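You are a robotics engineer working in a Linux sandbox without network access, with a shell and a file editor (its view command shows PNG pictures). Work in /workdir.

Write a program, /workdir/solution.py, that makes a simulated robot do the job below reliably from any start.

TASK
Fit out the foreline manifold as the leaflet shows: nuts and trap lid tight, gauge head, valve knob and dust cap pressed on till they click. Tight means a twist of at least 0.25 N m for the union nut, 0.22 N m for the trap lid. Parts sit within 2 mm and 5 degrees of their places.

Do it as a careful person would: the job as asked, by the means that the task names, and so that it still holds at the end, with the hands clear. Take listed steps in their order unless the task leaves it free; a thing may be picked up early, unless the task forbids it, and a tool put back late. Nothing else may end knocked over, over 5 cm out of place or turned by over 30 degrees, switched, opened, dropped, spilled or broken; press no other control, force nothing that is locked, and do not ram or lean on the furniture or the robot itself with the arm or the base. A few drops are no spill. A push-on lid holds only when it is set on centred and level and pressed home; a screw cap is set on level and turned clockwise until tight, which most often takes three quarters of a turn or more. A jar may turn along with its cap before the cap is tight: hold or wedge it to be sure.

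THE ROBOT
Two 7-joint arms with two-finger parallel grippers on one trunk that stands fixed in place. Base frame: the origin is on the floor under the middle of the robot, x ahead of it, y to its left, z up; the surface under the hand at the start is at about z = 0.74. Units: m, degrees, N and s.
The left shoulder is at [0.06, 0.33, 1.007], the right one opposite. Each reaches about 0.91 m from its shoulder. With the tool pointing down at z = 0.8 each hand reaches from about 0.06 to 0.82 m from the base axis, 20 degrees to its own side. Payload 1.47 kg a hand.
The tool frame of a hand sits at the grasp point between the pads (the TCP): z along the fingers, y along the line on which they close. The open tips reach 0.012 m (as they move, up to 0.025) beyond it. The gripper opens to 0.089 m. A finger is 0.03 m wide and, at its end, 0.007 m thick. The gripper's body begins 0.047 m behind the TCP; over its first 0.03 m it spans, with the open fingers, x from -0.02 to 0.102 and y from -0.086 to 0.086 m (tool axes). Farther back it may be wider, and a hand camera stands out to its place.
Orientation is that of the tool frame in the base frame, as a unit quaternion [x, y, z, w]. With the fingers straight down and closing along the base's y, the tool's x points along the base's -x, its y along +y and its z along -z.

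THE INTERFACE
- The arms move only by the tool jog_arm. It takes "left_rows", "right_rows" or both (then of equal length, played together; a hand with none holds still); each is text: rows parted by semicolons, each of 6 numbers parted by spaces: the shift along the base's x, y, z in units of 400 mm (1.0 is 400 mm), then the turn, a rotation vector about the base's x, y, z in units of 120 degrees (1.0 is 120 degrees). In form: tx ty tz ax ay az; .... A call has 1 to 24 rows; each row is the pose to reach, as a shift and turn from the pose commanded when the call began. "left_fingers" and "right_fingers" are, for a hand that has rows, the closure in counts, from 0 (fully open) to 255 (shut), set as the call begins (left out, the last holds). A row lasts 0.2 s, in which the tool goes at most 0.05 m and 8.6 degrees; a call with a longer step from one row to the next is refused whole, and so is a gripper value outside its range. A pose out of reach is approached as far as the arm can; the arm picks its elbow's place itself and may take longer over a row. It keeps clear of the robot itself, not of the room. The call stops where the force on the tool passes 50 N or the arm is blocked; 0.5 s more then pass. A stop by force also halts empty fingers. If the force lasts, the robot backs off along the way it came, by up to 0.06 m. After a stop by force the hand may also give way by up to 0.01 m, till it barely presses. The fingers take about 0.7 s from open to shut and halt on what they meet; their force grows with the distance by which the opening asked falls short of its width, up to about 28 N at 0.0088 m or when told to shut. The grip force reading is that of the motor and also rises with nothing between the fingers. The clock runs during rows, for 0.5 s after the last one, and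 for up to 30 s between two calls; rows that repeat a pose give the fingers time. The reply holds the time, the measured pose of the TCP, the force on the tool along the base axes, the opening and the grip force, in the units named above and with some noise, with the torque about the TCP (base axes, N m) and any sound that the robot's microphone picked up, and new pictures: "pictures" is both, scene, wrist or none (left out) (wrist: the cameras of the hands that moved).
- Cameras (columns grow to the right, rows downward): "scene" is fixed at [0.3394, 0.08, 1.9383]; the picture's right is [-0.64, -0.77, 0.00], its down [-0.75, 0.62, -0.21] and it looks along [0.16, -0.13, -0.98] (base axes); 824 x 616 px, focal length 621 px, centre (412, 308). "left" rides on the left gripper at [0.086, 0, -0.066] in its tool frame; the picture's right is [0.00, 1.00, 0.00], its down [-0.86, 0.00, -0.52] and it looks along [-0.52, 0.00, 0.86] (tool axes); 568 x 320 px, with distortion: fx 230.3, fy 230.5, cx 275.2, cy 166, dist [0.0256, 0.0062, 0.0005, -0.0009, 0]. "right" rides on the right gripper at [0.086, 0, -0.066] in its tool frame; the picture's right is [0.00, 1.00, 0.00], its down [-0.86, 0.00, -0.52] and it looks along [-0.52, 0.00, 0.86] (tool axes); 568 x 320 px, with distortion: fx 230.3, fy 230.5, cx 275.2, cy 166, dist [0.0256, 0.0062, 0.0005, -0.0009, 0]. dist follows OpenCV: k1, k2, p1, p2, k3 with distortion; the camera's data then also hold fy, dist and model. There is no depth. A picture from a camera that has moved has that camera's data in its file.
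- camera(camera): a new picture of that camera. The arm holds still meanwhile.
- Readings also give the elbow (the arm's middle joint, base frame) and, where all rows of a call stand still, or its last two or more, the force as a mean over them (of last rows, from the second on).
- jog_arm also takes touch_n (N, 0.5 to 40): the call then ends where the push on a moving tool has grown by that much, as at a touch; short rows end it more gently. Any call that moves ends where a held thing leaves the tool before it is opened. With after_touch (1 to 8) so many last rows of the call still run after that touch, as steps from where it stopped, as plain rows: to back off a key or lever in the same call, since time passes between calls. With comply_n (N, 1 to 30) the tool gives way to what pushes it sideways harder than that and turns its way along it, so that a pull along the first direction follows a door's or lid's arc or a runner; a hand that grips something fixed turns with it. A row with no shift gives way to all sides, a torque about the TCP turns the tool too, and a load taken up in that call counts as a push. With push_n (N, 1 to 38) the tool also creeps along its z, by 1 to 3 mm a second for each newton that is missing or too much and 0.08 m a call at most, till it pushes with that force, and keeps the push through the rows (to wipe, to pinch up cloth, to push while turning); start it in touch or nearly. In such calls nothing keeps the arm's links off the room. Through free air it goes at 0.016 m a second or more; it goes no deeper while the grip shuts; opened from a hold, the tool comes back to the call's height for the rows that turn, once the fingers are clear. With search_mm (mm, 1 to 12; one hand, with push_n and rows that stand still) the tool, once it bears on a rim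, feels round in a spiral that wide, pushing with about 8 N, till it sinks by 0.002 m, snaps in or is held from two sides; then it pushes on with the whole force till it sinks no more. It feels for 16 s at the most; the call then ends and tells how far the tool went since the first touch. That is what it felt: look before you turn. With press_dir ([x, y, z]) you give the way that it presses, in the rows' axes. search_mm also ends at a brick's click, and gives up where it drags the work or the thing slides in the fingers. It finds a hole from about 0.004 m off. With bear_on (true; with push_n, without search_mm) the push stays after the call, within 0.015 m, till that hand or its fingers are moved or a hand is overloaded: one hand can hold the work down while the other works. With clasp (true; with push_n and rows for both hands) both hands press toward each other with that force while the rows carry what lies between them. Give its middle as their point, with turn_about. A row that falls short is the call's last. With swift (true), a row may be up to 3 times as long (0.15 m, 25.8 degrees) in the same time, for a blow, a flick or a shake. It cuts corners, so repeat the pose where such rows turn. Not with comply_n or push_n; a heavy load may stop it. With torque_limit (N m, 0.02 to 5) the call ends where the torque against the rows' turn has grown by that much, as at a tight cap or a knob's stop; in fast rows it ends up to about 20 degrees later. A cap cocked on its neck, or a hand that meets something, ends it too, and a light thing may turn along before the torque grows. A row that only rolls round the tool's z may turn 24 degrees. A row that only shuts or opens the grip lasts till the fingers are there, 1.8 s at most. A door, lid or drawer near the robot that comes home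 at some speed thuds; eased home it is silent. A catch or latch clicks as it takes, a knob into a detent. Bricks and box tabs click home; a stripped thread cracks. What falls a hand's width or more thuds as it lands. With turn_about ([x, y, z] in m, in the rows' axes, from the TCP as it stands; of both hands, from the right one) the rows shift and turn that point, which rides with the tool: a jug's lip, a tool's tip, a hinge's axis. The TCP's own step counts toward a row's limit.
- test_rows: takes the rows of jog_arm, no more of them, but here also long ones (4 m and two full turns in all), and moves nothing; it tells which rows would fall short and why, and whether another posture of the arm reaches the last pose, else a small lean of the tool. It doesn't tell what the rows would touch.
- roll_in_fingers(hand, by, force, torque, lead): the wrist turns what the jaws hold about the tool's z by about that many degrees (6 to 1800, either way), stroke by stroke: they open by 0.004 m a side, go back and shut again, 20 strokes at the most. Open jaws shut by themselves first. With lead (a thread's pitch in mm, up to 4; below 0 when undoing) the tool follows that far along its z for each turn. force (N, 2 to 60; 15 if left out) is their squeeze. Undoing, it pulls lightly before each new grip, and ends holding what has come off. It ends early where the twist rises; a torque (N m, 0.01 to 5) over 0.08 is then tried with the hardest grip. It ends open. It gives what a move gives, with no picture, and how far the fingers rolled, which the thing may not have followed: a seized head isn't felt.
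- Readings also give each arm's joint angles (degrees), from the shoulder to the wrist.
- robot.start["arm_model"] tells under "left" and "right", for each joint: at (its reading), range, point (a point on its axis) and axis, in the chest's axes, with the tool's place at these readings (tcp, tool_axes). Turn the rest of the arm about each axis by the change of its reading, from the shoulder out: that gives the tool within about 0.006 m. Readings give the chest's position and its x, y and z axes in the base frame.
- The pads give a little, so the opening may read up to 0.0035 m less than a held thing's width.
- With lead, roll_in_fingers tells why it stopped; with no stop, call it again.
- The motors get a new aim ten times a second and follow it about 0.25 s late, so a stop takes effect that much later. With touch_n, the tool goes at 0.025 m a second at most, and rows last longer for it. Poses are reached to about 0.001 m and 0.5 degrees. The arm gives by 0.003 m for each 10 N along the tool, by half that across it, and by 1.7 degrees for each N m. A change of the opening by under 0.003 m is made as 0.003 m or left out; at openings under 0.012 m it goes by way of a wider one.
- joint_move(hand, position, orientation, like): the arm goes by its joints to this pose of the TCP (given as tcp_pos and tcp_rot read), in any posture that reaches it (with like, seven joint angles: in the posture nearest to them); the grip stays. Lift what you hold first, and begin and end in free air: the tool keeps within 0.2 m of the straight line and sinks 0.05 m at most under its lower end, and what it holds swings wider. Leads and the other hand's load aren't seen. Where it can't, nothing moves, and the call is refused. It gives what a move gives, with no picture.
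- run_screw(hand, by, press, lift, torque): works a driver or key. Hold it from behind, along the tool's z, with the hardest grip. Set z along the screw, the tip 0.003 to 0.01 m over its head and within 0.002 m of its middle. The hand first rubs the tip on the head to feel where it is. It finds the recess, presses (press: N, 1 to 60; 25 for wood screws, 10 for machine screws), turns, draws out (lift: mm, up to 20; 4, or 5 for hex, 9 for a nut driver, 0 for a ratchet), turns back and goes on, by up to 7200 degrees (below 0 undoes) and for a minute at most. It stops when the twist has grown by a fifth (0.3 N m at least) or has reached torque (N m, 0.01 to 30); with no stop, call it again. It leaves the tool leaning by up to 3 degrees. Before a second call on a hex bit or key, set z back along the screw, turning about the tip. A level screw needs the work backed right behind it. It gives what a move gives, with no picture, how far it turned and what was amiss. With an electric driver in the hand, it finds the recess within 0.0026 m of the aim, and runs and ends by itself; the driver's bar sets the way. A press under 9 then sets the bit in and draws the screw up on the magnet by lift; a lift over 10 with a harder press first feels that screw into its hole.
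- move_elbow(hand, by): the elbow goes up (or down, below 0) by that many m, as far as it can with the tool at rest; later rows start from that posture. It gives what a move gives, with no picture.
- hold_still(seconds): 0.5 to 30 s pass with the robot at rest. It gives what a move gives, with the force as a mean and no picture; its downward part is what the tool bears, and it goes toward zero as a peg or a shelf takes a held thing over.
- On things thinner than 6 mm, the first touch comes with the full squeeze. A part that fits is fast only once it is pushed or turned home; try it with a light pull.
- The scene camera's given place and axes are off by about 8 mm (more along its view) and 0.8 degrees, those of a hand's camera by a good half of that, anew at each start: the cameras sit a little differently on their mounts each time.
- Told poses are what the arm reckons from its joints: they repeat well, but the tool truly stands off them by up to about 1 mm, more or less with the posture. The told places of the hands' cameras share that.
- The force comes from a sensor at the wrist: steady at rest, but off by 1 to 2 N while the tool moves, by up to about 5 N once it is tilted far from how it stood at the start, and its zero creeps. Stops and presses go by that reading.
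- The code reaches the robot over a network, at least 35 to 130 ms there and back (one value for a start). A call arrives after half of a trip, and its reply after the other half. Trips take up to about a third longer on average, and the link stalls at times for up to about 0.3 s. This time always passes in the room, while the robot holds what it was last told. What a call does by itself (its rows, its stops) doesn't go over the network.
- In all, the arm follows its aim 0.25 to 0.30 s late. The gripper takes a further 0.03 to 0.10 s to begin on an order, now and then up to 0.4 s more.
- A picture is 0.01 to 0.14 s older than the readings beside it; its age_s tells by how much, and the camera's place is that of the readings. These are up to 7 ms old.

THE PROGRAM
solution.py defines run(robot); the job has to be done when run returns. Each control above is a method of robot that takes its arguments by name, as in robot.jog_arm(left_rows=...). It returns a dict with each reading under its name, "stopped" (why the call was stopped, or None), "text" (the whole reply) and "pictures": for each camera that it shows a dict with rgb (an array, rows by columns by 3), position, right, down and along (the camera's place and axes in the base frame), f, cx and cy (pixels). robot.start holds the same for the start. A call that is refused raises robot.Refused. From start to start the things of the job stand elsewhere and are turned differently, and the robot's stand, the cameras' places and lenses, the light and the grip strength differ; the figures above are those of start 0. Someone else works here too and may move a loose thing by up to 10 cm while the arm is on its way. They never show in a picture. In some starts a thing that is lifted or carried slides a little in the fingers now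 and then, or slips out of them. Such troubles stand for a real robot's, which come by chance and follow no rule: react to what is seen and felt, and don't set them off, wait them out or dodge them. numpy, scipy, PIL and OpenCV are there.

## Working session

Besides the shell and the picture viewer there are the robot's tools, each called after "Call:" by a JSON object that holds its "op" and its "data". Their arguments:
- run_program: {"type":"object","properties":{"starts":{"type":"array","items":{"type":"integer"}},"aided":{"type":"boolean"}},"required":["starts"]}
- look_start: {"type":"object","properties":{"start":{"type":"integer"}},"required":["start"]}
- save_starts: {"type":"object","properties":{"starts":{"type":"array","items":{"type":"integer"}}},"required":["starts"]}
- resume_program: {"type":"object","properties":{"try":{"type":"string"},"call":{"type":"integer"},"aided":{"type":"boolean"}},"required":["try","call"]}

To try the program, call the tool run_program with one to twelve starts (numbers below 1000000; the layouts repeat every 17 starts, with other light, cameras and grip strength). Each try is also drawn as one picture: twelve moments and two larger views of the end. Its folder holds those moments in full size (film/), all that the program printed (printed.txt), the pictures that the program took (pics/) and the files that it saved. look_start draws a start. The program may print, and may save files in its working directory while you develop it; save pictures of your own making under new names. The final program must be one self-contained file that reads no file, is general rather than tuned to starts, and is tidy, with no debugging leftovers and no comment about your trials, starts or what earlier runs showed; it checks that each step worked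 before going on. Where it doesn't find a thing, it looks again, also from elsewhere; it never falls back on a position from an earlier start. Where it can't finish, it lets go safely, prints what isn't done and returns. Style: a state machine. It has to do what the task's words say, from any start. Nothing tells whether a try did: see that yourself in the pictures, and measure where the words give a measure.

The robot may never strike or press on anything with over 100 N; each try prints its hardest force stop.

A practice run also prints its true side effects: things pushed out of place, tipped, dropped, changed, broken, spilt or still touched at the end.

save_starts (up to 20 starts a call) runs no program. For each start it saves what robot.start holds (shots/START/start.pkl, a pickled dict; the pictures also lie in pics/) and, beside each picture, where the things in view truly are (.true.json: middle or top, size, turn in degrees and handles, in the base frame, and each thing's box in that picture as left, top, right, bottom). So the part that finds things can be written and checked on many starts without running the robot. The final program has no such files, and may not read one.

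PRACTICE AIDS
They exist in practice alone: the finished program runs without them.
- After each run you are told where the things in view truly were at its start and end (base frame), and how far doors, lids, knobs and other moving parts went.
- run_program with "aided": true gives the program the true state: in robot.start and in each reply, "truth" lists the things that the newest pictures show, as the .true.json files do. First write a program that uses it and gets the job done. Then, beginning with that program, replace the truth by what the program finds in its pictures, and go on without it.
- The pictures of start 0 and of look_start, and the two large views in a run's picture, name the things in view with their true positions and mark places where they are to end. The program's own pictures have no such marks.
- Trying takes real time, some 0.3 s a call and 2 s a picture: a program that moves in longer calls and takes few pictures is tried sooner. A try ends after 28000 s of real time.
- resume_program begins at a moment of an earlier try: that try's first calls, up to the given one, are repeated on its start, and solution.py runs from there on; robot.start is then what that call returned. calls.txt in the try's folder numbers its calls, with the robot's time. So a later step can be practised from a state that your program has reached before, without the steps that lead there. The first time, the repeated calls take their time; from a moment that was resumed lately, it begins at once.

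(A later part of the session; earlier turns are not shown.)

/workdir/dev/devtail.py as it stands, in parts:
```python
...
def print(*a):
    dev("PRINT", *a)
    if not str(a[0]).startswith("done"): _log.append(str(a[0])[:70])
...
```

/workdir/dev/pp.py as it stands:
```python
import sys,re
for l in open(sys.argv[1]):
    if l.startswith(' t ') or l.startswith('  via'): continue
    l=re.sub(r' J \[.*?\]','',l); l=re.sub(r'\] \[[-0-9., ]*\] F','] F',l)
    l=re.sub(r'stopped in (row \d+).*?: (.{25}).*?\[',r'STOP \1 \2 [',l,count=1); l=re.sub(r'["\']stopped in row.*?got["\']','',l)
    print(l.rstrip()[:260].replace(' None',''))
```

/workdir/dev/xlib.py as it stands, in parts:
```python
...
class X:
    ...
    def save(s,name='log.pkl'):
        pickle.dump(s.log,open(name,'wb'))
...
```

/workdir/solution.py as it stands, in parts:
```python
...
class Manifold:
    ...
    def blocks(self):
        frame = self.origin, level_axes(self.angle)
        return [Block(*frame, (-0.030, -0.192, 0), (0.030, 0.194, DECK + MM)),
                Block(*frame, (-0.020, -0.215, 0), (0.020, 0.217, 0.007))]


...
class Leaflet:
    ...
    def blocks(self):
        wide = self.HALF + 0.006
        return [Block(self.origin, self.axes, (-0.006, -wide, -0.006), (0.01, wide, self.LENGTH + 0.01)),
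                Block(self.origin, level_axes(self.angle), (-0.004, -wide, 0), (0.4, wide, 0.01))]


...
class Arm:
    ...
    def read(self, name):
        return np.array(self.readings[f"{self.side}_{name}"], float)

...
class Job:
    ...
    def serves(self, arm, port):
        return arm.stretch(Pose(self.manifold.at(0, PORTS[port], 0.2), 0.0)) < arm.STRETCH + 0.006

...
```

View /workdir/runs/011_start8/film.png

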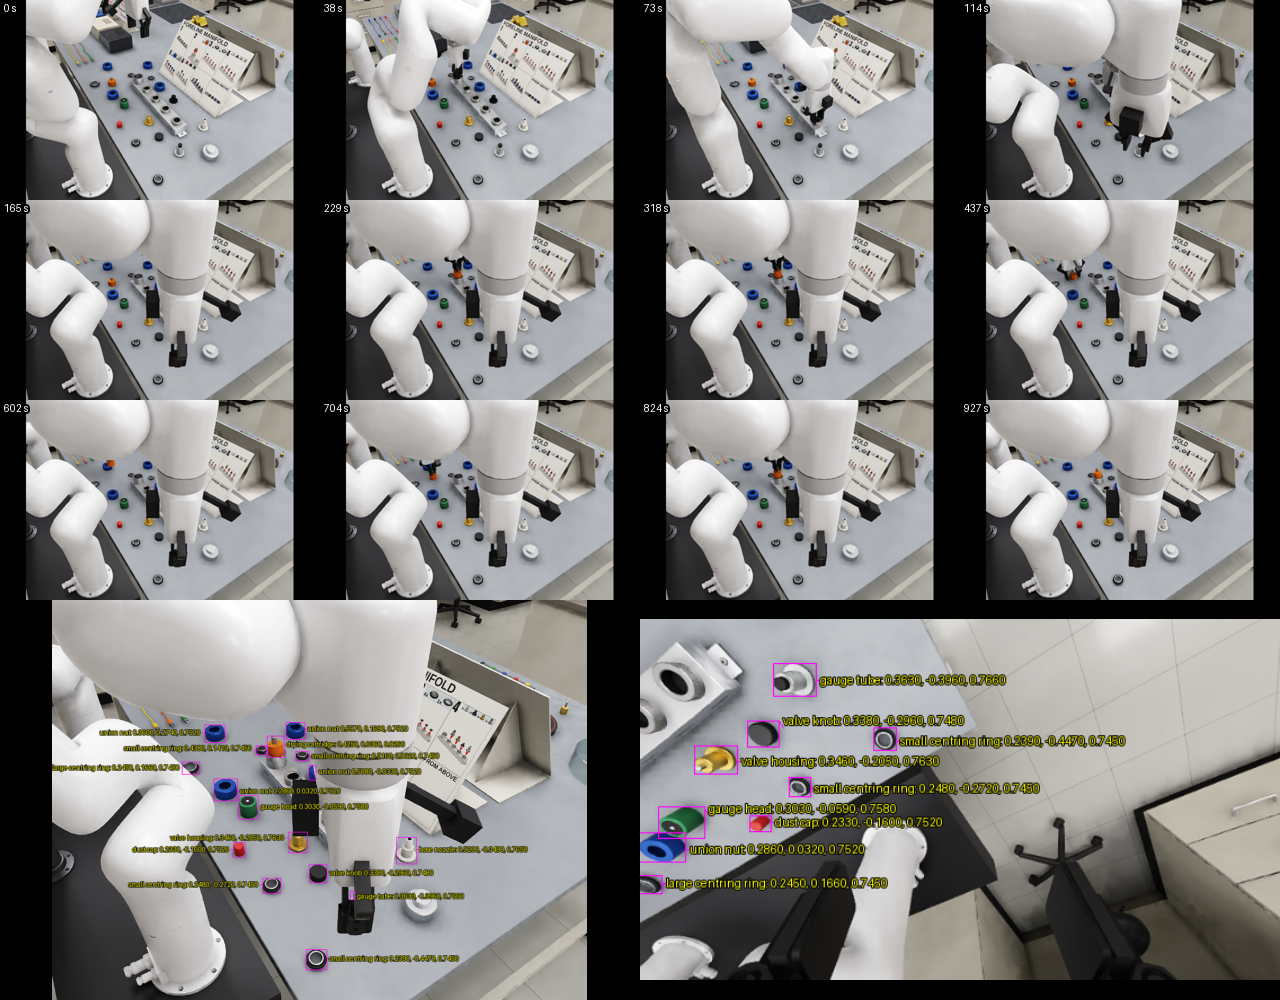

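```bash
cd /workdir/runs; sed -n 128,160p 011_start8/calls.log | cut -c1-420; grep -n "SEAT" 011_start8/log.txt | awk '{print $0}' | cut -c1-130 | sed -n 12,70p
```

```text
128 202.8 camera {'camera': 'left'} 
129 204.3 jog_arm {'left_rows': 3} [0.3313, 0.1369, 0.8857] [-0.675, 0.738, 0.0, 0.001] [0.2, 0.0, 0.0] [0.0, 0.05, -0.01] 0.0127 [90.8, -33.4, -53.9, 149.6, -32.4, 56.3, -33.8] [0.1041, 0.4651, 1.2688] 
130 205.9 jog_arm {'left_rows': 4} [0.4236, 0.0304, 0.886] [-0.706, 0.708, 0.0, -0.001] [0.3, 0.8, -0.4] [-0.1, 0.04, 0.0] 0.0127 [106.8, 17.0, -70.5, 123.2, 20.4, 52.8, -65.9] [0.0779, 0.2178, 1.2821] 
131 205.9 camera {'camera': 'left'} 
132 207.1 jog_arm {'touch_n': 4, 'left_rows': 2} [0.4241, 0.0306, 0.8791] [-0.706, 0.708, 0.0, -0.001] [0.6, 0.2, 0.1] [-0.02, 0.09, 0.02] 0.0127 [105.4, 17.8, -69.2, 123.5, 21.5, 52.0, -66.6] [0.079, 0.213, 1.2801] 
133 208.1 jog_arm {'touch_n': 4, 'left_rows': 2} [0.4232, 0.0309, 0.873] [-0.706, 0.708, 0.0, -0.001] [0.6, -0.2, -0.4] [0.02, 0.1, 0.01] 0.0127 [104.8, 18.2, -68.3, 124.1, 22.2, 51.2, -67.1] [0.079, 0.211, 1.279] 
134 210.2 jog_arm {'touch_n': 3, 'left_rows': 7} [0.4237, 0.031, 0.8672] [-0.706, 0.708, 0.001, 0.003] [-0.1, 0.6, 0.1] [-0.02, 0.05, 0.0] 0.0127 [104.0, 19.2, -67.4, 124.3, 22.8, 50.5, -67.3] [0.0791, 0.2058, 1.2769] 
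135 211.2 jog_arm {'touch_n': 4, 'left_rows': 13} [0.4238, 0.0309, 0.8669] [-0.706, 0.708, 0.0, 0.003] [1.1, -0.4, -0.5] [0.01, 0.08, 0.01] 0.0127 [103.9, 19.1, -67.2, 124.3, 22.7, 50.3, -67.2] [0.0791, 0.2058, 1.2769] ["stopped in row 2 (left hand): the force on the tool changed by as much as was asked; the commanded pose now lies on the row's line, as far along as the tool got"]
136 212.3 jog_arm {'left_rows': 2} [0.4233, 0.0304, 0.8733] [-0.707, 0.708, -0.001, -0.002] [0.8, -0.1, 0.1] [0.03, 0.11, 0.0] 0.0127 [104.5, 18.0, -68.0, 124.1, 21.8, 51.1, -66.7] [0.0802, 0.2121, 1.2799] 
137 213.1 jog_arm {'touch_n': 4, 'left_rows': 1} [0.4245, 0.0307, 0.8733] [-0.707, 0.708, -0.001, -0.002] [0.4, 0.2, -0.3] [-0.03, 0.06, 0.0] 0.0127 [104.1, 18.2, -67.7, 123.9, 22.1, 51.2, -67.0] [0.0801, 0.2111, 1.2791] 
138 214.0 jog_arm {'touch_n': 4, 'left_rows': 1} [0.4246, 0.0306, 0.8723] [-0.706, 0.708, 0.001, 0.003] [0.7, -0.1, -0.2] [0.01, 0.11, 0.01] 0.0127 [104.3, 18.5, -67.7, 123.9, 21.8, 51.0, -66.7] [0.0789, 0.2088, 1.278] 
139 215.8 jog_arm {'touch_n': 3, 'left_rows': 6} [0.4238, 0.0305, 0.8675] [-0.707, 0.708, 0.0, -0.001] [0.6, 0.6, 1.5] [0.03, 0.06, 0.01] 0.0127 [103.4, 18.7, -66.9, 124.3, 22.8, 50.4, -67.3] [0.0809, 0.2081, 1.2781] 
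140 216.9 jog_arm {'touch_n': 4, 'left_rows': 13} [0.4241, 0.0309, 0.867] [-0.707, 0.708, 0.0, -0.001] [0.6, 0.8, 0.7] [-0.04, 0.05, 0.02] 0.0127 [103.2, 18.7, -66.7, 124.3, 22.7, 50.4, -67.3] [0.0809, 0.2081, 1.2781] ["stopped in row 2 (left hand): the force on the tool changed by as much as was asked; the commanded pose now lies on the row's line, as far along as the tool got"]
141 217.9 jog_arm {'left_rows': 2} [0.4246, 0.0305, 0.8736] [-0.707, 0.708, 0.001, -0.002] [0.7, -0.3, -0.5] [0.04, 0.1, 0.01] 0.0127 [103.8, 18.0, -67.4, 123.8, 21.7, 51.2, -66.6] [0.0811, 0.212, 1.279] 
142 218.8 jog_arm {'touch_n': 4, 'left_rows': 1} [0.4236, 0.0309, 0.8723] [-0.706, 0.708, 0.0, 0.003] [0.5, 0.2, 0.0] [-0.02, 0.06, 0.02] 0.0127 [104.3, 18.1, -67.6, 124.1, 21.3, 50.9, -66.1] [0.0801, 0.212, 1.279] 
143 219.6 jog_arm {'touch_n': 4, 'left_rows': 1} [0.4228, 0.0312, 0.8725] [-0.706, 0.708, -0.001, -0.002] [0.5, 0.2, -0.4] [-0.03, 0.08, 0.01] 0.0127 [104.1, 17.6, -67.5, 124.3, 21.5, 50.8, -66.4] [0.0811, 0.2127, 1.2799] 
144 221.5 jog_arm {'touch_n': 3, 'left_rows': 6} [0.423, 0.0314, 0.8673] [-0.707, 0.708, 0.001, 0.002] [0.6, 0.3, 0.3] [-0.03, 0.05, -0.01] 0.0127 [103.6, 18.5, -66.8, 124.5, 21.9, 50.2, -66.6] [0.0799, 0.2089, 1.278] 
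145 222.6 jog_arm {'touch_n': 4, 'left_rows': 13} [0.4232, 0.0315, 0.867] [-0.707, 0.708, 0.001, 0.003] [1.0, 0.0, 0.0] [-0.08, 0.07, 0.0] 0.0127 [103.4, 18.4, -66.6, 124.6, 21.8, 50.0, -66.6] [0.0811, 0.209, 1.2779] ["stopped in row 2 (left hand): the force on the tool changed by as much as was asked; the commanded pose now lies on the row's line, as far along as the tool got"]
146 223.6 jog_arm {'left_rows': 2} [0.4237, 0.0312, 0.8731] [-0.706, 0.708, -0.001, -0.002] [0.6, 0.0, -0.2] [0.01, 0.08, 0.0] 0.0127 [103.7, 17.5, -67.1, 124.1, 21.2, 50.9, -66.3] [0.0819, 0.2139, 1.2802] 
147 224.4 jog_arm {'touch_n': 4, 'left_rows': 1} [0.4226, 0.031, 0.873] [-0.706, 0.708, -0.001, -0.002] [0.8, 0.3, -0.3] [-0.04, 0.12, 0.01] 0.0127 [104.0, 17.3, -67.3, 124.3, 21.0, 50.7, -66.1] [0.0811, 0.215, 1.2809] 
148 225.3 jog_arm {'touch_n': 4, 'left_rows': 1} [0.4228, 0.0311, 0.8728] [-0.707, 0.708, 0.001, 0.003] [0.2, 0.3, 0.0] [-0.04, 0.02, 0.01] 0.0127 [104.2, 17.5, -67.4, 124.3, 20.6, 50.7, -65.7] [0.0811, 0.214, 1.28] 
149 227.6 jog_arm {'touch_n': 3, 'left_rows': 6} [0.4234, 0.0312, 0.8674] [-0.706, 0.708, 0.0, -0.001] [0.9, 0.7, 0.7] [-0.02, 0.04, 0.02] 0.0127 [102.8, 18.1, -66.1, 124.5, 21.9, 50.1, -66.8] [0.082, 0.211, 1.279] ["stopped in row 6 (left hand): the force on the tool changed by as much as was asked; the commanded pose now lies on the row's line, as far along as the tool got"]
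150 228.6 jog_arm {'left_rows': 2} [0.4223, 0.0299, 0.8727] [-0.706, 0.708, 0.0, -0.003] [0.1, 0.2, -0.3] [-0.01, 0.02, 0.01] 0.0127 [103.6, 17.2, -66.8, 124.2, 20.9, 50.7, -65.9] [0.0818, 0.2149, 1.2807] 
151 229.5 jog_arm {'touch_n': 4, 'left_rows': 1} [0.4232, 0.0294, 0.8725] [-0.706, 0.708, 0.001, 0.002] [0.4, 0.1, -0.3] [-0.01, 0.07, 0.01] 0.0127 [103.6, 17.7, -66.7, 124.0, 20.7, 50.8, -65.6] [0.0808, 0.213, 1.28] 
152 230.3 jog_arm {'touch_n': 4, 'left_rows': 1} [0.4239, 0.0302, 0.8734] [-0.706, 0.708, 0.001, 0.003] [0.6, 0.6, -0.3] [-0.09, 0.09, 0.0] 0.0127 [103.6, 17.5, -66.9, 124.0, 20.5, 50.9, -65.6] [0.081, 0.2141, 1.2799] 
153 232.4 jog_arm {'touch_n': 3, 'left_rows': 7} [0.424, 0.0303, 0.868] [-0.707, 0.708, 0.0, -0.001] [0.4, 0.2, 0.5] [0.03, 0.05, 0.0] 0.0127 [102.3, 18.1, -65.6, 124.2, 21.8, 50.2, -66.7] [0.0829, 0.211, 1.2791] ["stopped in row 7 (left hand): the force on the tool changed by as much as was asked; the commanded pose now lies on the row's line, as far along as the tool got"]
154 233.5 jog_arm {'left_rows': 2} [0.4227, 0.029, 0.8728] [-0.707, 0.708, 0.001, -0.002] [0.3, 0.5, 0.0] [-0.08, 0.06, 0.0] 0.0127 [103.2, 17.2, -66.3, 124.0, 20.7, 50.8, -65.7] [0.082, 0.2149, 1.2811] 
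155 234.3 jog_arm {'touch_n': 4, 'left_rows': 1} [0.4252, 0.031, 0.8729] [-0.706, 0.708, -0.004, 0.004] [-0.2, 0.3, 0.0] [-0.05, -0.03, 0.0] 0.0127 [103.5, 17.1, -66.6, 124.4, 20.1, 50.0, -65.5] [0.0819, 0.2162, 1.2811] 
156 235.2 jog_arm {'touch_n': 4, 'left_rows': 1} [0.4248, 0.0305, 0.8727] [-0.706, 0.708, -0.001, -0.002] [1.1, -0.1, -0.1] [0.03, 0.16, 0.01] 0.0127 [102.5, 17.4, -66.0, 123.9, 20.9, 50.8, -66.1] [0.0832, 0.2138, 1.2802] 
157 237.3 jog_arm {'touch_n': 3, 'left_rows': 6} [0.4246, 0.0307, 0.8676] [-0.706, 0.708, 0.0, -0.001] [0.3, 0.6, 0.5] [0.02, 0.07, 0.01] 0.0127 [101.8, 17.9, -65.2, 124.2, 21.6, 50.2, -66.6] [0.084, 0.2111, 1.2791] ["stopped in row 6 (left hand): the force on the tool changed by as much as was asked; the commanded pose now lies on the row's line, as far along as the tool got"]
158 238.3 jog_arm {'left_rows': 2} [0.4256, 0.0303, 0.8736] [-0.706, 0.708, 0.006, 0.002] [0.4, -0.4, -0.2] [0.05, 0.06, 0.01] 0.0127 [102.0, 17.9, -65.5, 123.1, 20.5, 51.7, -65.8] [0.0839, 0.212, 1.2789] 
159 239.2 jog_arm {'touch_n': 4, 'left_rows': 1} [0.4239, 0.0314, 0.873] [-0.706, 0.708, -0.003, -0.001] [0.6, 0.1, -0.1] [-0.03, 0.09, 0.01] 0.0127 [103.1, 16.5, -66.3, 124.6, 20.0, 49.9, -65.6] [0.0829, 0.2181, 1.2821] 
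160 240.0 jog_arm {'touch_n': 4, 'left_rows': 1} [0.4246, 0.0322, 0.8723] [-0.707, 0.708, 0.001, -0.002] [0.7, -0.1, -0.1] [0.0, 0.1, 0.01] 0.0127 [102.4, 17.0, -65.8, 124.2, 20.4, 50.6, -65.8] [0.0841, 0.2161, 1.2811] 
105: 202  291.9 SEAT drying cartridge [0. 0.] depth -2.2 [0.3 0.1 0.7] [0.38 0.35]
106: 206  296.7 SEAT drying cartridge [0.8 0. ] depth -2.1 [0.5 0.1 1.2] [1.51 0.09]
107: 210  301.7 SEAT drying cartridge [0.  0.8] depth -2.3 [0.4 0.7 1.2] [0.17 1.12]
108: 215  307.5 SEAT drying cartridge [-0.8  0. ] depth -4.0 [ 4.2 -2.4 -3.1] [-0.18  0.65]
109: 219  312.1 SEAT drying cartridge [-0.  -0.8] depth -1.4 [0.5 0.2 0.2] [ 0.44 -0.25]
110: 223  316.5 SEAT drying cartridge [1.5 0. ] depth -0.9 [-0.1  0.2  0.2] [ 1.83 -0.14]
111: 227  321.1 SEAT drying cartridge [0.8 1.3] depth -2.0 [0.1 0.5 0.7] [0.59 0.66]
112: 231  326.0 SEAT drying cartridge [-0.7  1.3] depth -2.3 [-0.7  0.1  0.8] [-0.15  2.09]
113: 235  330.7 SEAT drying cartridge [-1.5  0. ] depth -1.0 [0.7 0.1 1. ] [-0.7  -0.08]
114: 239  335.0 SEAT drying cartridge [-0.8 -1.3] depth -0.5 [0.3 0.4 0.7] [-0.15 -1.28]
115: 243  339.3 SEAT drying cartridge [ 0.8 -1.3] depth -0.6 [0.4 0.1 0.5] [ 1.07 -1.12]
132: 267  368.9 SEAT drying cartridge [0. 0.] depth -2.9 [ 1.6 -0.9 -0.5] [0.41 0.81]
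133: 272  374.6 SEAT drying cartridge [0.8 0. ] depth -2.4 [-0.8  0.7  1.1] [1.29 1.02]
134: 276  379.5 SEAT drying cartridge [0.  0.8] depth -2.5 [0.2 0.  0.4] [0.03 1.09]
135: 280  384.4 SEAT drying cartridge [-0.8  0. ] depth -1.9 [0.1 0.2 0.3] [0.32 0.2 ]
136: 284  389.2 SEAT drying cartridge [-0.  -0.8] depth -1.4 [0.7 0.7 1. ] [ 0.02 -0.5 ]
137: 288  393.9 SEAT drying cartridge [1.5 0. ] depth -1.8 [0.1 0.1 0.3] [1.22 0.1 ]
138: 293  399.2 SEAT drying cartridge [0.8 1.3] depth -3.2 [ 1.4 -0.9 -1.1] [1.21 0.91]
139: 297  404.2 SEAT drying cartridge [-0.7  1.3] depth -2.4 [-0.3  0.6  1.4] [-0.09  1.21]
140: 302  410.0 SEAT drying cartridge [-1.5  0. ] depth -3.6 [ 3.1 -0.1 -1.6] [-0.11  0.59]
141: 306  414.7 SEAT drying cartridge [-0.8 -1.3] depth -1.1 [0.8 0.6 0.6] [-0.72 -0.64]
142: 310  419.2 SEAT drying cartridge [ 0.8 -1.3] depth -0.9 [0.2 0.4 0.5] [ 0.87 -0.75]
159: 334  449.0 SEAT drying cartridge [0. 0.] depth -2.2 [ 0.5 -0.1  0.3] [ 0.27 -0.11]
160: 339  454.7 SEAT drying cartridge [0.8 0. ] depth -3.0 [-0.2  0.1 -0.8] [1.   0.23]
161: 344  460.3 SEAT drying cartridge [0.  0.8] depth -3.1 [ 0.9 -1.2 -1.9] [0.04 0.59]
162: 348  465.3 SEAT drying cartridge [-0.8  0. ] depth -2.2 [0.3 0.8 0.5] [0.22 0.09]
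163: 353  471.1 SEAT drying cartridge [-0.  -0.8] depth -2.9 [ 0.8 -0.2  0.4] [ 0.47 -0.46]
164: 357  475.9 SEAT drying cartridge [1.5 0. ] depth -2.3 [-0.4 -0.3  0.2] [ 0.54 -0.34]
165: 362  481.8 SEAT drying cartridge [0.8 1.3] depth -2.0 [ 0.6 -0.4  0.1] [0.94 0.96]
166: 366  486.7 SEAT drying cartridge [-0.7  1.3] depth -2.1 [0.2 0.1 0.8] [-0.36  0.96]
167: 371  492.4 SEAT drying cartridge [-1.5  0. ] depth -3.1 [ 1.5 -0.8 -0.4] [-0.17  0.25]
168: 375  497.2 SEAT drying cartridge [-0.8 -1.3] depth -1.2 [0.3 1.3 1.3] [-0.22 -0.77]
169: 379  501.6 SEAT drying cartridge [ 0.8 -1.3] depth -0.9 [0.3 0.3 0.1] [ 0.98 -0.5 ]
186: 403  531.4 SEAT drying cartridge [0. 0.] depth -2.2 [ 0.2  0.1 -0.6] [1.52 1.01]
187: 407  536.3 SEAT drying cartridge [0.8 0. ] depth -2.1 [-0.9  1.4 -0.2] [0.84 0.49]
188: 412  542.0 SEAT drying cartridge [0.  0.8] depth -2.3 [0.6 0.2 0.6] [0.86 0.72]
189: 416  546.8 SEAT drying cartridge [-0.8  0. ] depth -1.8 [1.3 2.1 1.1] [0.34 0.69]
190: 420  551.7 SEAT drying cartridge [-0.  -0.8] depth -1.6 [0.3 0.6 0.4] [0.52 0.24]
191: 424  556.1 SEAT drying cartridge [1.5 0. ] depth -1.7 [-0.8  0.8  0.4] [1.82 0.46]
192: 428  560.9 SEAT drying cartridge [0.8 1.3] depth -2.2 [ 0.4 -0.4  0.5] [1.08 0.73]
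193: 432  566.0 SEAT drying cartridge [-0.7  1.3] depth -2.0 [0.8 0.3 0.9] [-0.29  1.12]
194: 436  570.8 SEAT drying cartridge [-1.5  0. ] depth -1.2 [0.5 0.9 0.8] [-0.55  0.56]
195: 440  575.2 SEAT drying cartridge [-0.8 -1.3] depth -1.0 [ 0.8  0.2 -0.1] [ 0.04 -0.26]
196: 444  579.3 SEAT drying cartridge [ 0.8 -1.3] depth -0.3 [-0.2  0.1  0.3] [ 0.98 -1.59]
228: 485  631.4 SEAT drying cartridge [0. 0.] depth -2.1 [0.6 0.5 1.3] [0.34 0.06]
229: 489  636.2 SEAT drying cartridge [0.8 0. ] depth -2.1 [-0.2  0.2  0.3] [1.31 0.5 ]
230: 494  641.9 SEAT drying cartridge [0.  0.8] depth -3.0 [ 0.9 -0.8  0.3] [0.11 0.26]
231: 499  647.9 SEAT drying cartridge [-0.8  0. ] depth -2.9 [ 0.9 -0.3 -0.1] [ 0.11 -0.12]
232: 503  652.7 SEAT drying cartridge [-0.  -0.8] depth -2.2 [ 0.8  0.4 -0.3] [ 0.46 -0.18]
233: 507  657.8 SEAT drying cartridge [1.5 0. ] depth -2.1 [ 0.  -0.2  0.6] [1.44 0.31]
234: 512  663.4 SEAT drying cartridge [0.8 1.3] depth -2.6 [ 1.1  0.1 -0.1] [1.09 0.76]
235: 516  668.3 SEAT drying cartridge [-0.7  1.3] depth -2.8 [-0.2 -0.5  1.2] [-0.05  0.88]
236: 520  673.1 SEAT drying cartridge [-1.5  0. ] depth -1.9 [0.5 1.  0.7] [-0.68  0.48]
237: 524  678.0 SEAT drying cartridge [-0.8 -1.3] depth -1.3 [0.3 0.8 0.3] [-0.32 -0.42]
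238: 528  682.4 SEAT drying cartridge [ 0.8 -1.3] depth -1.1 [0.1 0.3 0.3] [ 0.78 -0.62]
255: 551  711.6 SEAT drying cartridge [0. 0.] depth -2.3 [0.7 0.1 0.6] [0.29 0.49]
256: 556  717.2 SEAT drying cartridge [0.8 0. ] depth -2.4 [ 0.5 -0.3  0.8] [0.64 0.34]
257: 560  722.9 SEAT drying cartridge [0.  0.8] depth -2.2 [-0.2  1.1  1. ] [ 0.39 -0.  ]
258: 564  727.8 SEAT drying cartridge [-0.8  0. ] depth -1.7 [0.4 0.4 0.5] [-0.26  0.12]
```

```bash
cd /workdir/runs; python - <<'E'
import re
for l in open('011_start8/truth.log'):
    n,rest=l.split(' ',1)
    t=eval(rest)
    c=[x for x in t if 'cartridge' in x[0]]
    if c and 125<int(n)<200: print(n,c)
E
ls 011_start8/pics | head -80; ls 011_start8
```

```text
126 [('drying cartridge', [0.334, 0.137, 0.763], 0)]
127 [('drying cartridge', [0.333, 0.137, 0.764], 1)]
128 [('drying cartridge', [0.333, 0.137, 0.764], 1)]
129 [('drying cartridge', [0.332, 0.137, 0.848], 1)]
130 [('drying cartridge', [0.425, 0.03, 0.848], 1)]
131 [('drying cartridge', [0.425, 0.03, 0.848], 1)]
132 [('drying cartridge', [0.425, 0.031, 0.841], 1)]
133 [('drying cartridge', [0.424, 0.031, 0.835], 1)]
134 [('drying cartridge', [0.425, 0.031, 0.829], 1)]
135 [('drying cartridge', [0.425, 0.031, 0.829], 1)]
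136 [('drying cartridge', [0.424, 0.031, 0.836], 1)]
137 [('drying cartridge', [0.426, 0.031, 0.835], 1)]
138 [('drying cartridge', [0.426, 0.031, 0.834], 1)]
139 [('drying cartridge', [0.425, 0.031, 0.83], 1)]
140 [('drying cartridge', [0.425, 0.031, 0.829], 1)]
141 [('drying cartridge', [0.425, 0.031, 0.836], 1)]
142 [('drying cartridge', [0.425, 0.031, 0.834], 1)]
143 [('drying cartridge', [0.424, 0.031, 0.834], 1)]
144 [('drying cartridge', [0.424, 0.032, 0.829], 1)]
145 [('drying cartridge', [0.424, 0.032, 0.829], 1)]
146 [('drying cartridge', [0.425, 0.031, 0.835], 1)]
147 [('drying cartridge', [0.423, 0.031, 0.835], 1)]
148 [('drying cartridge', [0.424, 0.031, 0.835], 1)]
149 [('drying cartridge', [0.424, 0.031, 0.829], 1)]
150 [('drying cartridge', [0.423, 0.03, 0.835], 1)]
151 [('drying cartridge', [0.424, 0.03, 0.835], 1)]
152 [('drying cartridge', [0.425, 0.031, 0.836], 1)]
153 [('drying cartridge', [0.425, 0.03, 0.83], 1)]
154 [('drying cartridge', [0.423, 0.029, 0.835], 1)]
155 [('drying cartridge', [0.427, 0.031, 0.835], 1)]
156 [('drying cartridge', [0.426, 0.031, 0.835], 1)]
157 [('drying cartridge', [0.425, 0.031, 0.83], 1)]
158 [('drying cartridge', [0.426, 0.031, 0.835], 1)]
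159 [('drying cartridge', [0.425, 0.032, 0.835], 1)]
160 [('drying cartridge', [0.425, 0.032, 0.834], 1)]
161 [('drying cartridge', [0.425, 0.033, 0.829], 1)]
162 [('drying cartridge', [0.425, 0.032, 0.829], 1)]
163 [('drying cartridge', [0.425, 0.033, 0.835], 1)]
164 [('drying cartridge', [0.423, 0.032, 0.835], 1)]
165 [('drying cartridge', [0.424, 0.033, 0.834], 1)]
166 [('drying cartridge', [0.424, 0.031, 0.83], 1)]
167 [('drying cartridge', [0.424, 0.031, 0.829], 1)]
168 [('drying cartridge', [0.424, 0.032, 0.835], 1)]
169 [('drying cartridge', [0.423, 0.031, 0.835], 1)]
170 [('drying cartridge', [0.423, 0.031, 0.834], 1)]
171 [('drying cartridge', [0.423, 0.031, 0.83], 1)]
172 [('drying cartridge', [0.422, 0.031, 0.835], 1)]
173 [('drying cartridge', [0.424, 0.03, 0.835], 1)]
174 [('drying cartridge', [0.423, 0.029, 0.835], 1)]
175 [('drying cartridge', [0.424, 0.029, 0.831], 1)]
176 [('drying cartridge', [0.424, 0.029, 0.836], 1)]
177 [('drying cartridge', [0.425, 0.029, 0.834], 1)]
178 [('drying cartridge', [0.424, 0.03, 0.835], 1)]
179 [('drying cartridge', [0.426, 0.03, 0.83], 1)]
180 [('drying cartridge', [0.425, 0.029, 0.835], 1)]
181 [('drying cartridge', [0.425, 0.029, 0.851], 1)]
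182 [('drying cartridge', [0.348, 0.169, 0.849], 1)]
183 [('drying cartridge', [0.349, 0.169, 0.826], 1)]
184 [('drying cartridge', [0.348, 0.169, 0.826], 1)]
185 [('drying cartridge', [0.349, 0.168, 0.767], 0)]
186 [('drying cartridge', [0.349, 0.169, 0.764], 0)]
187 [('drying cartridge', [0.349, 0.168, 0.763], 0)]
188 [('drying cartridge', [0.349, 0.168, 0.763], 0)]
189 [('drying cartridge', [0.349, 0.168, 0.763], 0)]
190 [('drying cartridge', [0.349, 0.168, 0.763], 0)]
191 [('drying cartridge', [0.349, 0.168, 0.763], 0)]
192 [('drying cartridge', [0.349, 0.168, 0.763], 0)]
193 [('drying cartridge', [0.349, 0.168, 0.763], 0)]
194 [('drying cartridge', [0.349, 0.168, 0.763], 0)]
195 [('drying cartridge', [0.347, 0.168, 0.764], 0)]
196 [('drying cartridge', [0.347, 0.168, 0.764], 0)]
197 [('drying cartridge', [0.347, 0.169, 0.848], 1)]
198 [('drying cartridge', [0.424, 0.03, 0.848], 0)]
199 [('drying cartridge', [0.424, 0.03, 0.848], 0)]
000_left.json
000_left.png
000_right.json
000_right.png
000_scene.json
000_scene.png
004_scene.json
004_scene.png
007_right.json
007_right.png
009_right.json
009_right.png
012_right.json
012_right.png
014_right.json
014_right.png
017_right.json
017_right.png
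019_right.json
019_right.png
026_right.json
026_right.png
029_right.json
029_right.png
036_right.json
036_right.png
038_right.json
038_right.png
045_right.json
045_right.png
047_right.json
047_right.png
055_right.json
055_right.png
057_right.json
057_right.png
066_left.json
066_left.png
068_left.json
068_left.png
071_left.json
071_left.png
073_left.json
073_left.png
075_left.json
075_left.png
083_left.json
083_left.png
085_left.json
085_left.png
092_left.json
092_left.png
094_left.json
094_left.png
101_left.json
101_left.png
104_left.json
104_left.png
111_scene.json
111_scene.png
114_right.json
114_right.png
116_right.json
116_right.png
119_right.json
119_right.png
123_left.json
123_left.png
126_left.json
126_left.png
133_left.json
133_left.png
136_left.json
136_left.png
140_left.json
140_left.png
147_left.json
147_left.png
153_left.json
153_left.png
calls.log
calls.txt
film
film.png
log.txt
pics
printed.txt
solution.py
truth.log
```

```bash
cd /workdir/dev
cat > e8.py <<'E'
import numpy as np
np.set_printoptions(precision=4, suppress=True, linewidth=200)
def run(robot):
    H='left'; r=dict(robot.start)
    def g(n): return np.array(r[H+'_'+n],float)
    def jog(d,rows=1,**k):
        s='; '.join('%.6f %.6f %.6f 0 0 0'%tuple(np.array(d)*(i+1)/rows/400) for i in range(rows))
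        q=robot.jog_arm(**{H+'_rows':s},**k); r.update(q); return q
    def show(tag,q=None):
        t=[x for x in (q or r).get('truth',[]) if 'cartridge' in x['name']] if isinstance((q or r).get('truth',[]),list) else [x for x in (q or r)['truth']['things'] if 'cartridge' in x['name']]
        ex=[l for l in (q or r)['text'].split('\n') if not l.startswith(("left_", "right_", "chest", "t:", "left joints", "right joints", "truth", "taken"))]
        print(tag,(g('tcp_pos')*1e3).round(1),g('wrist_force'),g('wrist_torque'),[(x['centre'],x.get('tilt')) for x in t],str(ex)[:260] if ex else '')
    show('start')
    f0=np.array([0.5,0.2,0.])
    for k in range(14):
        f=g('wrist_force')-f0
        if f[2]>20: break
        d=[*(f[:2]*0.1).clip(-.5,.5), -0.7 if k<8 else -3]
        show('A',jog(d))
    z=g('tcp_pos')[2]
    show('up',jog([0,0,(0.876-z)*1e3],rows=8))
    show('dn',jog([0.8,0.8,-6],rows=4,touch_n=3))
    show('B',jog([0,0,0],rows=24,push_n=10,comply_n=1))
    show('B',jog([0,0,0],rows=24,push_n=10,comply_n=1))
    z=g('tcp_pos')[2]
    show('up',jog([0,0,(0.876-z)*1e3],rows=8))
    show('dn',jog([-1.5,1.5,-6],rows=4,touch_n=3))
    show('C',jog([0,0,0],rows=2,push_n=12,search_mm=3))
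    q=robot.jog_arm(left_rows='0 0 0 0 0 0',left_fingers=180); r.update(q); show('open')
    show('up',jog([0,0,30],rows=4,pictures='wrist'))
E
cp e8.py ../solution.py
```

```text
(no output)
```

Call:
{"op": "resume_program", "data": {"try": "011_start8", "call": 134, "aided": true}}

```text
start 8: the program ran to its end; ended at 254 s after 23 calls; force stops 0; side effects: none; picture: runs/012_start8/film.png
truly, at the start (base frame, m): small centring ring middle [0.438, 0.141, 0.745], turned 44.0 degrees; gauge tube middle [0.363, -0.396, 0.766], turned -72.0 degrees; small centring ring middle [0.248, -0.272, 0.745], turned 56.0 degrees; valve housing middle [0.346, -0.205, 0.763], turned -107.0 degrees; small centring ring middle [0.516, 0.062, 0.745], turned 57.0 degrees; blanking stopper middle [0.513, -0.146, 0.756], turned -42.0 degrees; small centring ring middle [0.239, -0.447, 0.745], turned 164.0 degrees; hose nozzle middle [0.52, -0.349, 0.765], turned -119.0 degrees; drying cartridge middle [0.321, 0.121, 0.763], turned 31.0 degrees; large centring ring middle [0.245, 0.166, 0.745], turned 83.0 degrees; union nut middle [0.557, 0.169, 0.752], turned -108.0 degrees; union nut middle [0.286, 0.032, 0.752], turned -47.0 degrees; union nut middle [0.36, 0.274, 0.752], turned 123.0 degrees; union nut middle [0.508, -0.033, 0.752], turned -94.0 degrees; gauge head middle [0.303, -0.059, 0.758], turned -13.0 degrees; valve knob middle [0.338, -0.296, 0.748], turned 27.0 degrees
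truly, at the end (base frame, m): small centring ring middle [0.438, 0.141, 0.745], turned 44.0 degrees; gauge tube middle [0.363, -0.396, 0.766], turned -72.0 degrees; small centring ring middle [0.248, -0.272, 0.745], turned 56.0 degrees; valve housing middle [0.346, -0.205, 0.763], turned -107.0 degrees; small centring ring middle [0.516, 0.062, 0.745], turned 57.0 degrees; small centring ring middle [0.239, -0.447, 0.745], turned 164.0 degrees; hose nozzle middle [0.52, -0.349, 0.765], turned -119.0 degrees; drying cartridge middle [0.426, 0.034, 0.819], turned -53.0 degrees; large centring ring middle [0.245, 0.166, 0.745], turned 83.0 degrees; union nut middle [0.557, 0.169, 0.752], turned -108.0 degrees; union nut middle [0.286, 0.032, 0.752], turned -47.0 degrees; union nut middle [0.36, 0.274, 0.752], turned 123.0 degrees; union nut middle [0.508, -0.033, 0.752], turned -94.0 degrees; gauge head middle [0.303, -0.059, 0.758], turned -13.0 degrees; valve knob middle [0.338, -0.296, 0.748], turned 27.0 degrees; dust cap middle [0.233, -0.16, 0.752], turned -13.0 degrees
[-0.4  0.9  2.8] [0.03 0.1  0.01] [([0.425, 0.031, 0.829], 1)] 
A [423.7  31.  867.1] [-0.5  0.7  2.7] [0.03 0.06 0.01] [([0.425, 0.031, 0.829], 1)] 
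A [423.7  30.9 867.1] [-1.1  1.3  5.3] [0.04 0.14 0.02] [([0.425, 0.031, 0.829], 1)] 
A [424.2  30.5 866.6] [-1.2  1.4  6. ] [0.06 0.12 0.04] [([0.425, 0.031, 0.829], 1)] 
A [424.1  30.6 866.4] [-0.7  1.1  6.6] [0.03 0.08 0.01] [([0.425, 0.031, 0.828], 1)] 
A [424.1  30.6 866.4] [-0.6  1.3  6.5] [-0.01  0.08  0.02] [([0.425, 0.031, 0.828], 1)] 
A [423.9  30.3 865.5] [-0.8  1.2  7.2] [0.   0.01 0.01] [([0.425, 0.031, 0.827], 1)] 
A [424.   30.3 864.6] [-0.4  0.9  6.5] [0.06 0.05 0.02] [([0.425, 0.031, 0.826], 1)] 
A [423.8  30.  863.6] [-0.3  1.2 10.9] [0.   0.09 0.01] [([0.425, 0.031, 0.826], 2)] 
A [423.8  29.4 862.1] [-1.2  1.1 13.9] [0.03 0.1  0.02] [([0.425, 0.031, 0.824], 2)] 
A [424.6  29.6 859.9] [-1.4  1.5 14.2] [-0.09  0.2   0.05] [([0.425, 0.031, 0.822], 2)] 
A [424.7  29.8 857.5] [-1.3  2.1 16.7] [0.04 0.15 0.03] [([0.426, 0.031, 0.82], 3)] 
A [424.5  29.7 854.1] [-1.1  2.5 17. ] [0.05 0.18 0.02] [([0.425, 0.031, 0.816], 3)] 
A [424.3  30.  852.1] [ 0.2  1.  15.9] [0.01 0.03 0.  ] [([0.425, 0.031, 0.814], 3)] 
up [421.   33.7 861.4] [  4.3  -0.7 -11.7] [-0.04 -0.13  0.02] [([0.423, 0.033, 0.823], 5)] 
dn [421.5  33.4 861.8] [-0.2  1.3  0. ] [0.04 0.08 0.09] [([0.423, 0.033, 0.823], 5)] ["stopped in row 4 (left hand): the force on the tool changed by as much as was asked; the commanded pose now lies on the row's line, as far along as the tool got"]
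B [423.   33.3 860.7] [0.5 0.9 9. ] [-0.02  0.01  0.08] [([0.424, 0.032, 0.822], 3)] 
B [423.   33.3 860.6] [0.9 0.9 9.1] [0.   0.09 0.05] [([0.424, 0.032, 0.822], 3)] 
up [420.7  35.2 870.9] [ 0.8  0.1 -0.7] [0.   0.12 0.01] [([0.423, 0.034, 0.832], 7)] 
dn [420.5  35.8 866.9] [1.3 0.2 0. ] [-0.05  0.05  0.02] [([0.423, 0.034, 0.828], 7)] ["stopped in row 4 (left hand): the force on the tool changed by as much as was asked; the commanded pose now lies on the row's line, as far along as the tool got"]
C [426.3  35.4 857.9] [ 1.4 -0.3  0. ] [0.   0.19 0.05] [([0.426, 0.034, 0.819], 7)] ['the left tool went since the first touch: [0.0055, -0.0007, -0.0068]', 'stopped in row 2 (left hand): it sank and bears again, or is held from two sides; the commanded pose is now the measured one']
open [426.3  35.4 857.8] [0.7 0.1 0.4] [-0.02  0.09  0.01] [([0.426, 0.034, 0.819], 7)] 
up [426.3  35.1 887.9] [0.4 0.  0.5] [-0.01  0.07  0.01] [([0.426, 0.034, 0.819], 7)]
```

```bash
cd /workdir; ls runs/012_start8/pics | tail -5; ls runs/006_start8; python dev/pp.py runs/006_start8/printed.txt 2>/dev/null | grep -n -i -A14 "cartr" | cut -c1-220 | head -70; cat dev/mont.py; ls dev
```

```text
187_left.json
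187_left.png
calls.txt
film
film.png
log.pkl
pics
printed.txt
solution.py
import sys
from PIL import Image
# usage: mont.py out cols scale rot files...
out,cols,scale,rot=sys.argv[1],int(sys.argv[2]),float(sys.argv[3]),int(sys.argv[4])
ims=[Image.open(f).convert('RGB') for f in sys.argv[5:]]
ims=[im.rotate(rot) if rot else im for im in ims]
ims=[im.resize((int(im.width*scale),int(im.height*scale)),Image.LANCZOS) for im in ims]
w=max(i.width for i in ims);h=max(i.height for i in ims)
W=Image.new('RGB',(w*cols,h*((len(ims)+cols-1)//cols)))
for i,im in enumerate(ims): W.paste(im,((i%cols)*w,(i//cols)*h))
W.save(out)
T8.pkl
build.py
c8.npy
c8b.npy
cal1.py
corr.pkl
devtail.py
e1.py
e2.py
e3.py
e4.py
e5.py
e8.py
extra.pkl
fitshape.py
geo.py
leaf.pkl
lib.py
lm.py
man.pkl
mkdata.py
mont.py
pp.py
prof.py
rect.py
src
t1.py
t2.py
t3.py
t4.py
t5.py
t6.py
xlib.py
```

```bash
cd /workdir; python - <<'E'
from PIL import Image
import glob
fs=['runs/011_start8/pics/066_left.png','runs/011_start8/pics/068_left.png','runs/012_start8/pics/187_left.png','runs/011_start8/pics/014_right.png']
W=Image.new('RGB',(1400,1000))
for i,f in enumerate(fs):
    im=Image.open(f).crop((190,20,365,145) if i!=2 else (170,40,380,190)).resize((700,500),Image.LANCZOS); W.paste(im,((i%2)*700,(i//2)*500))
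W.save('/tmp/a.png')
E
grep -n -i "cart" runs/006_start8/printed.txt | cut -c1-200 | head -30; cat dev/pp.py
```

```text
109:cart_grip t 195.6 [0.3206, 0.1204, 0.7963] [0.709, 0.705, -0.001, 0.001] F [0.2, -0.1, 0.1] T [0.02, 0.06, 0.01] w 0.0127 27.9 J [83.3, 25.7, -24.6, 116.0, 15.7, 41.6, -40.7] None []
112:cart_look t 199.8 [0.4258, 0.0288, 0.9065] [0.708, 0.706, 0.002, 0.001] F [0.8, 0.1, -0.4] T [0.01, 0.11, -0.01] w 0.0127 28.2 J [75.6, 13.4, -33.2, 113.2, 8.7, 55.5, -51.7] None []
115:cart_touch t 203.5 [0.425, 0.0305, 0.8622] [0.704, 0.71, 0.002, 0.001] F [2.3, 2.2, 0.3] T [0.01, 0.07, 0.01] w 0.0127 28.1 J [73.7, 17.5, -30.9, 115.9, 11.7, 49.3, -54.1] stopped in row 5 (right 
116:    cart bottom at [0.425  0.0311 0.8062] target (0.4252, 0.0296)
117:cart_touch2 t 204.8 [0.4251, 0.0305, 0.8622] [0.704, 0.71, 0.002, 0.001] F [1.1, 1.2, 0.6] T [0.08, 0.11, 0.01] w 0.0127 28.2 J [73.6, 17.5, -30.8, 115.8, 11.7, 49.4, -54.2] stopped in row 3 (righ
118:cart_push6 t 207.0 [0.4251, 0.0305, 0.8622] [0.703, 0.711, 0.002, -0.001] F [-1.1, 1.4, 5.6] T [0.01, 0.18, 0.0] w 0.0127 28.0 J [73.4, 17.5, -30.6, 115.8, 11.7, 49.4, -54.2] None []
119:    cart bottom at [0.4251 0.0311 0.8062]
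121:cart_done t 209.7 [0.4254, 0.0287, 0.9093] [0.707, 0.707, -0.003, 0.001] F [0.7, 0.0, -0.4] T [0.01, 0.11, 0.0] w 0.0248 0.0 J [73.7, 13.3, -31.2, 112.4, 8.1, 56.7, -51.3] None []
import sys,re
for l in open(sys.argv[1]):
    if l.startswith(' t ') or l.startswith('  via'): continue
    l=re.sub(r' J \[.*?\]','',l); l=re.sub(r'\] \[[-0-9., ]*\] F','] F',l)
    l=re.sub(r'stopped in (row \d+).*?: (.{25}).*?\[',r'STOP \1 \2 [',l,count=1); l=re.sub(r'["\']stopped in row.*?got["\']','',l)
    print(l.rstrip()[:260].replace(' None',''))
```

View /tmp/a.png

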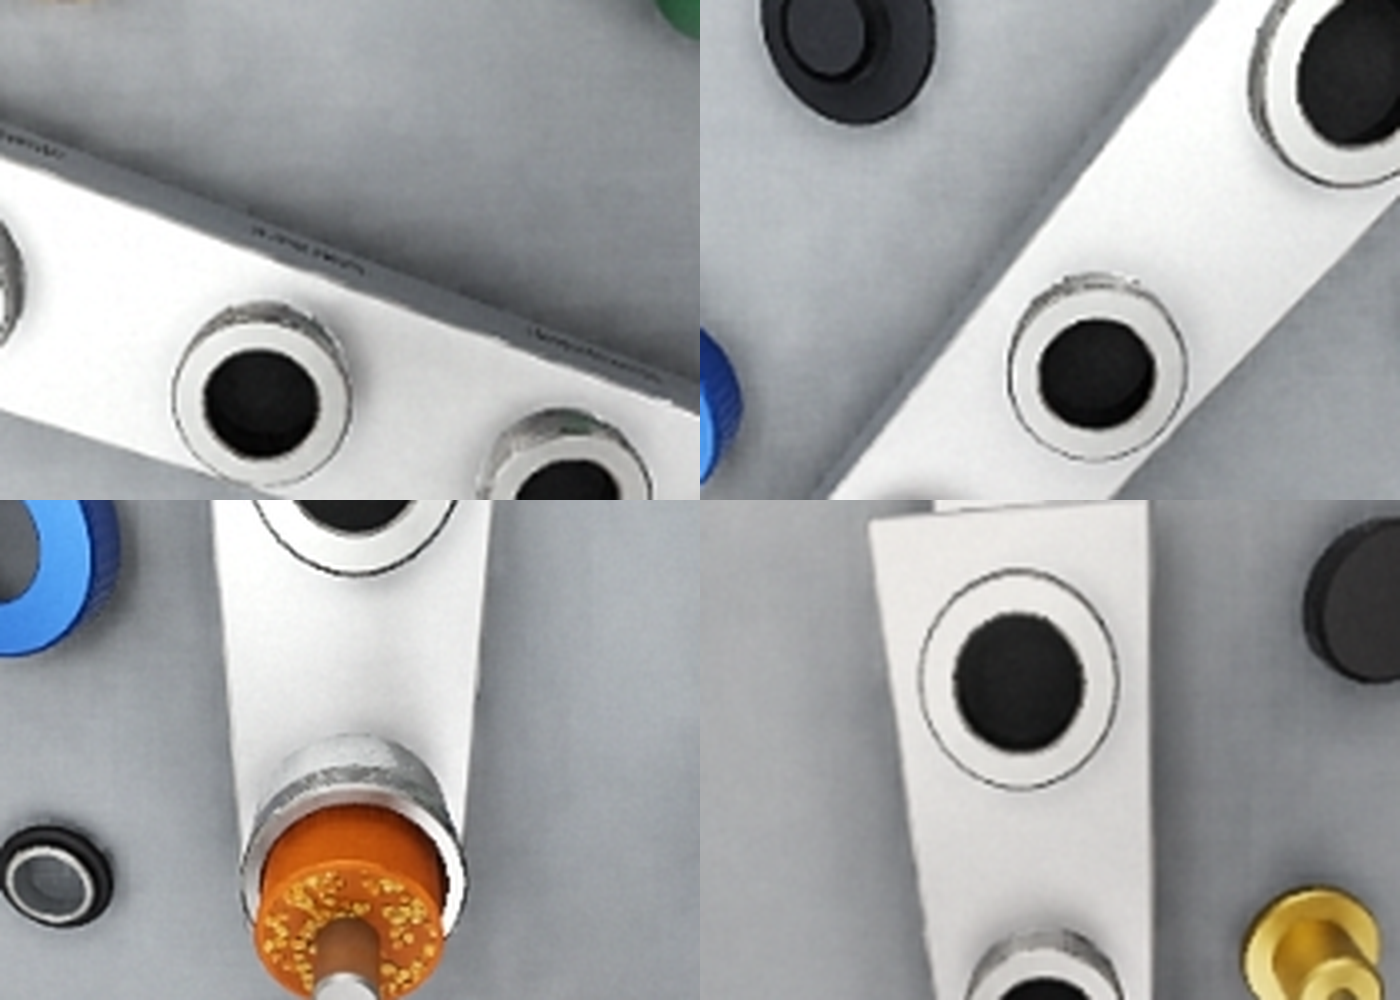

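```bash
cd /workdir/dev; python - <<'E'
s=open('e8.py').read()
i=s.index("    f0=np.array")
s=s[:i]+'''    c=np.array([423.7,30.9])
    for k in range(24):
        if g('wrist_force')[2]>23 or g('tcp_pos')[2]<0.8335: break
        show('A',jog([*(c-g('tcp_pos')[:2]*1e3),-2.5]))
    q=robot.jog_arm(left_rows='0 0 0 0 0 0',left_fingers=180); r.update(q); show('open')
    show('up',jog([0,0,22],rows=4))
    q=robot.jog_arm(left_rows='0 0 0 0 0 0',left_fingers=255); r.update(q); show('shut')
    show('dn',jog([0,0,-24],rows=20,touch_n=3))
    for k in range(14):
        if g('wrist_force')[2]>36: break
        show('P',jog([*(c-g('tcp_pos')[:2]*1e3),-1.5]))
    show('up',jog([0,0,30],rows=4,left_fingers=50,pictures='wrist'))
'''
open('e8.py','w').write(s)
E
cp e8.py ../solution.py
```

```text
(no output)
```

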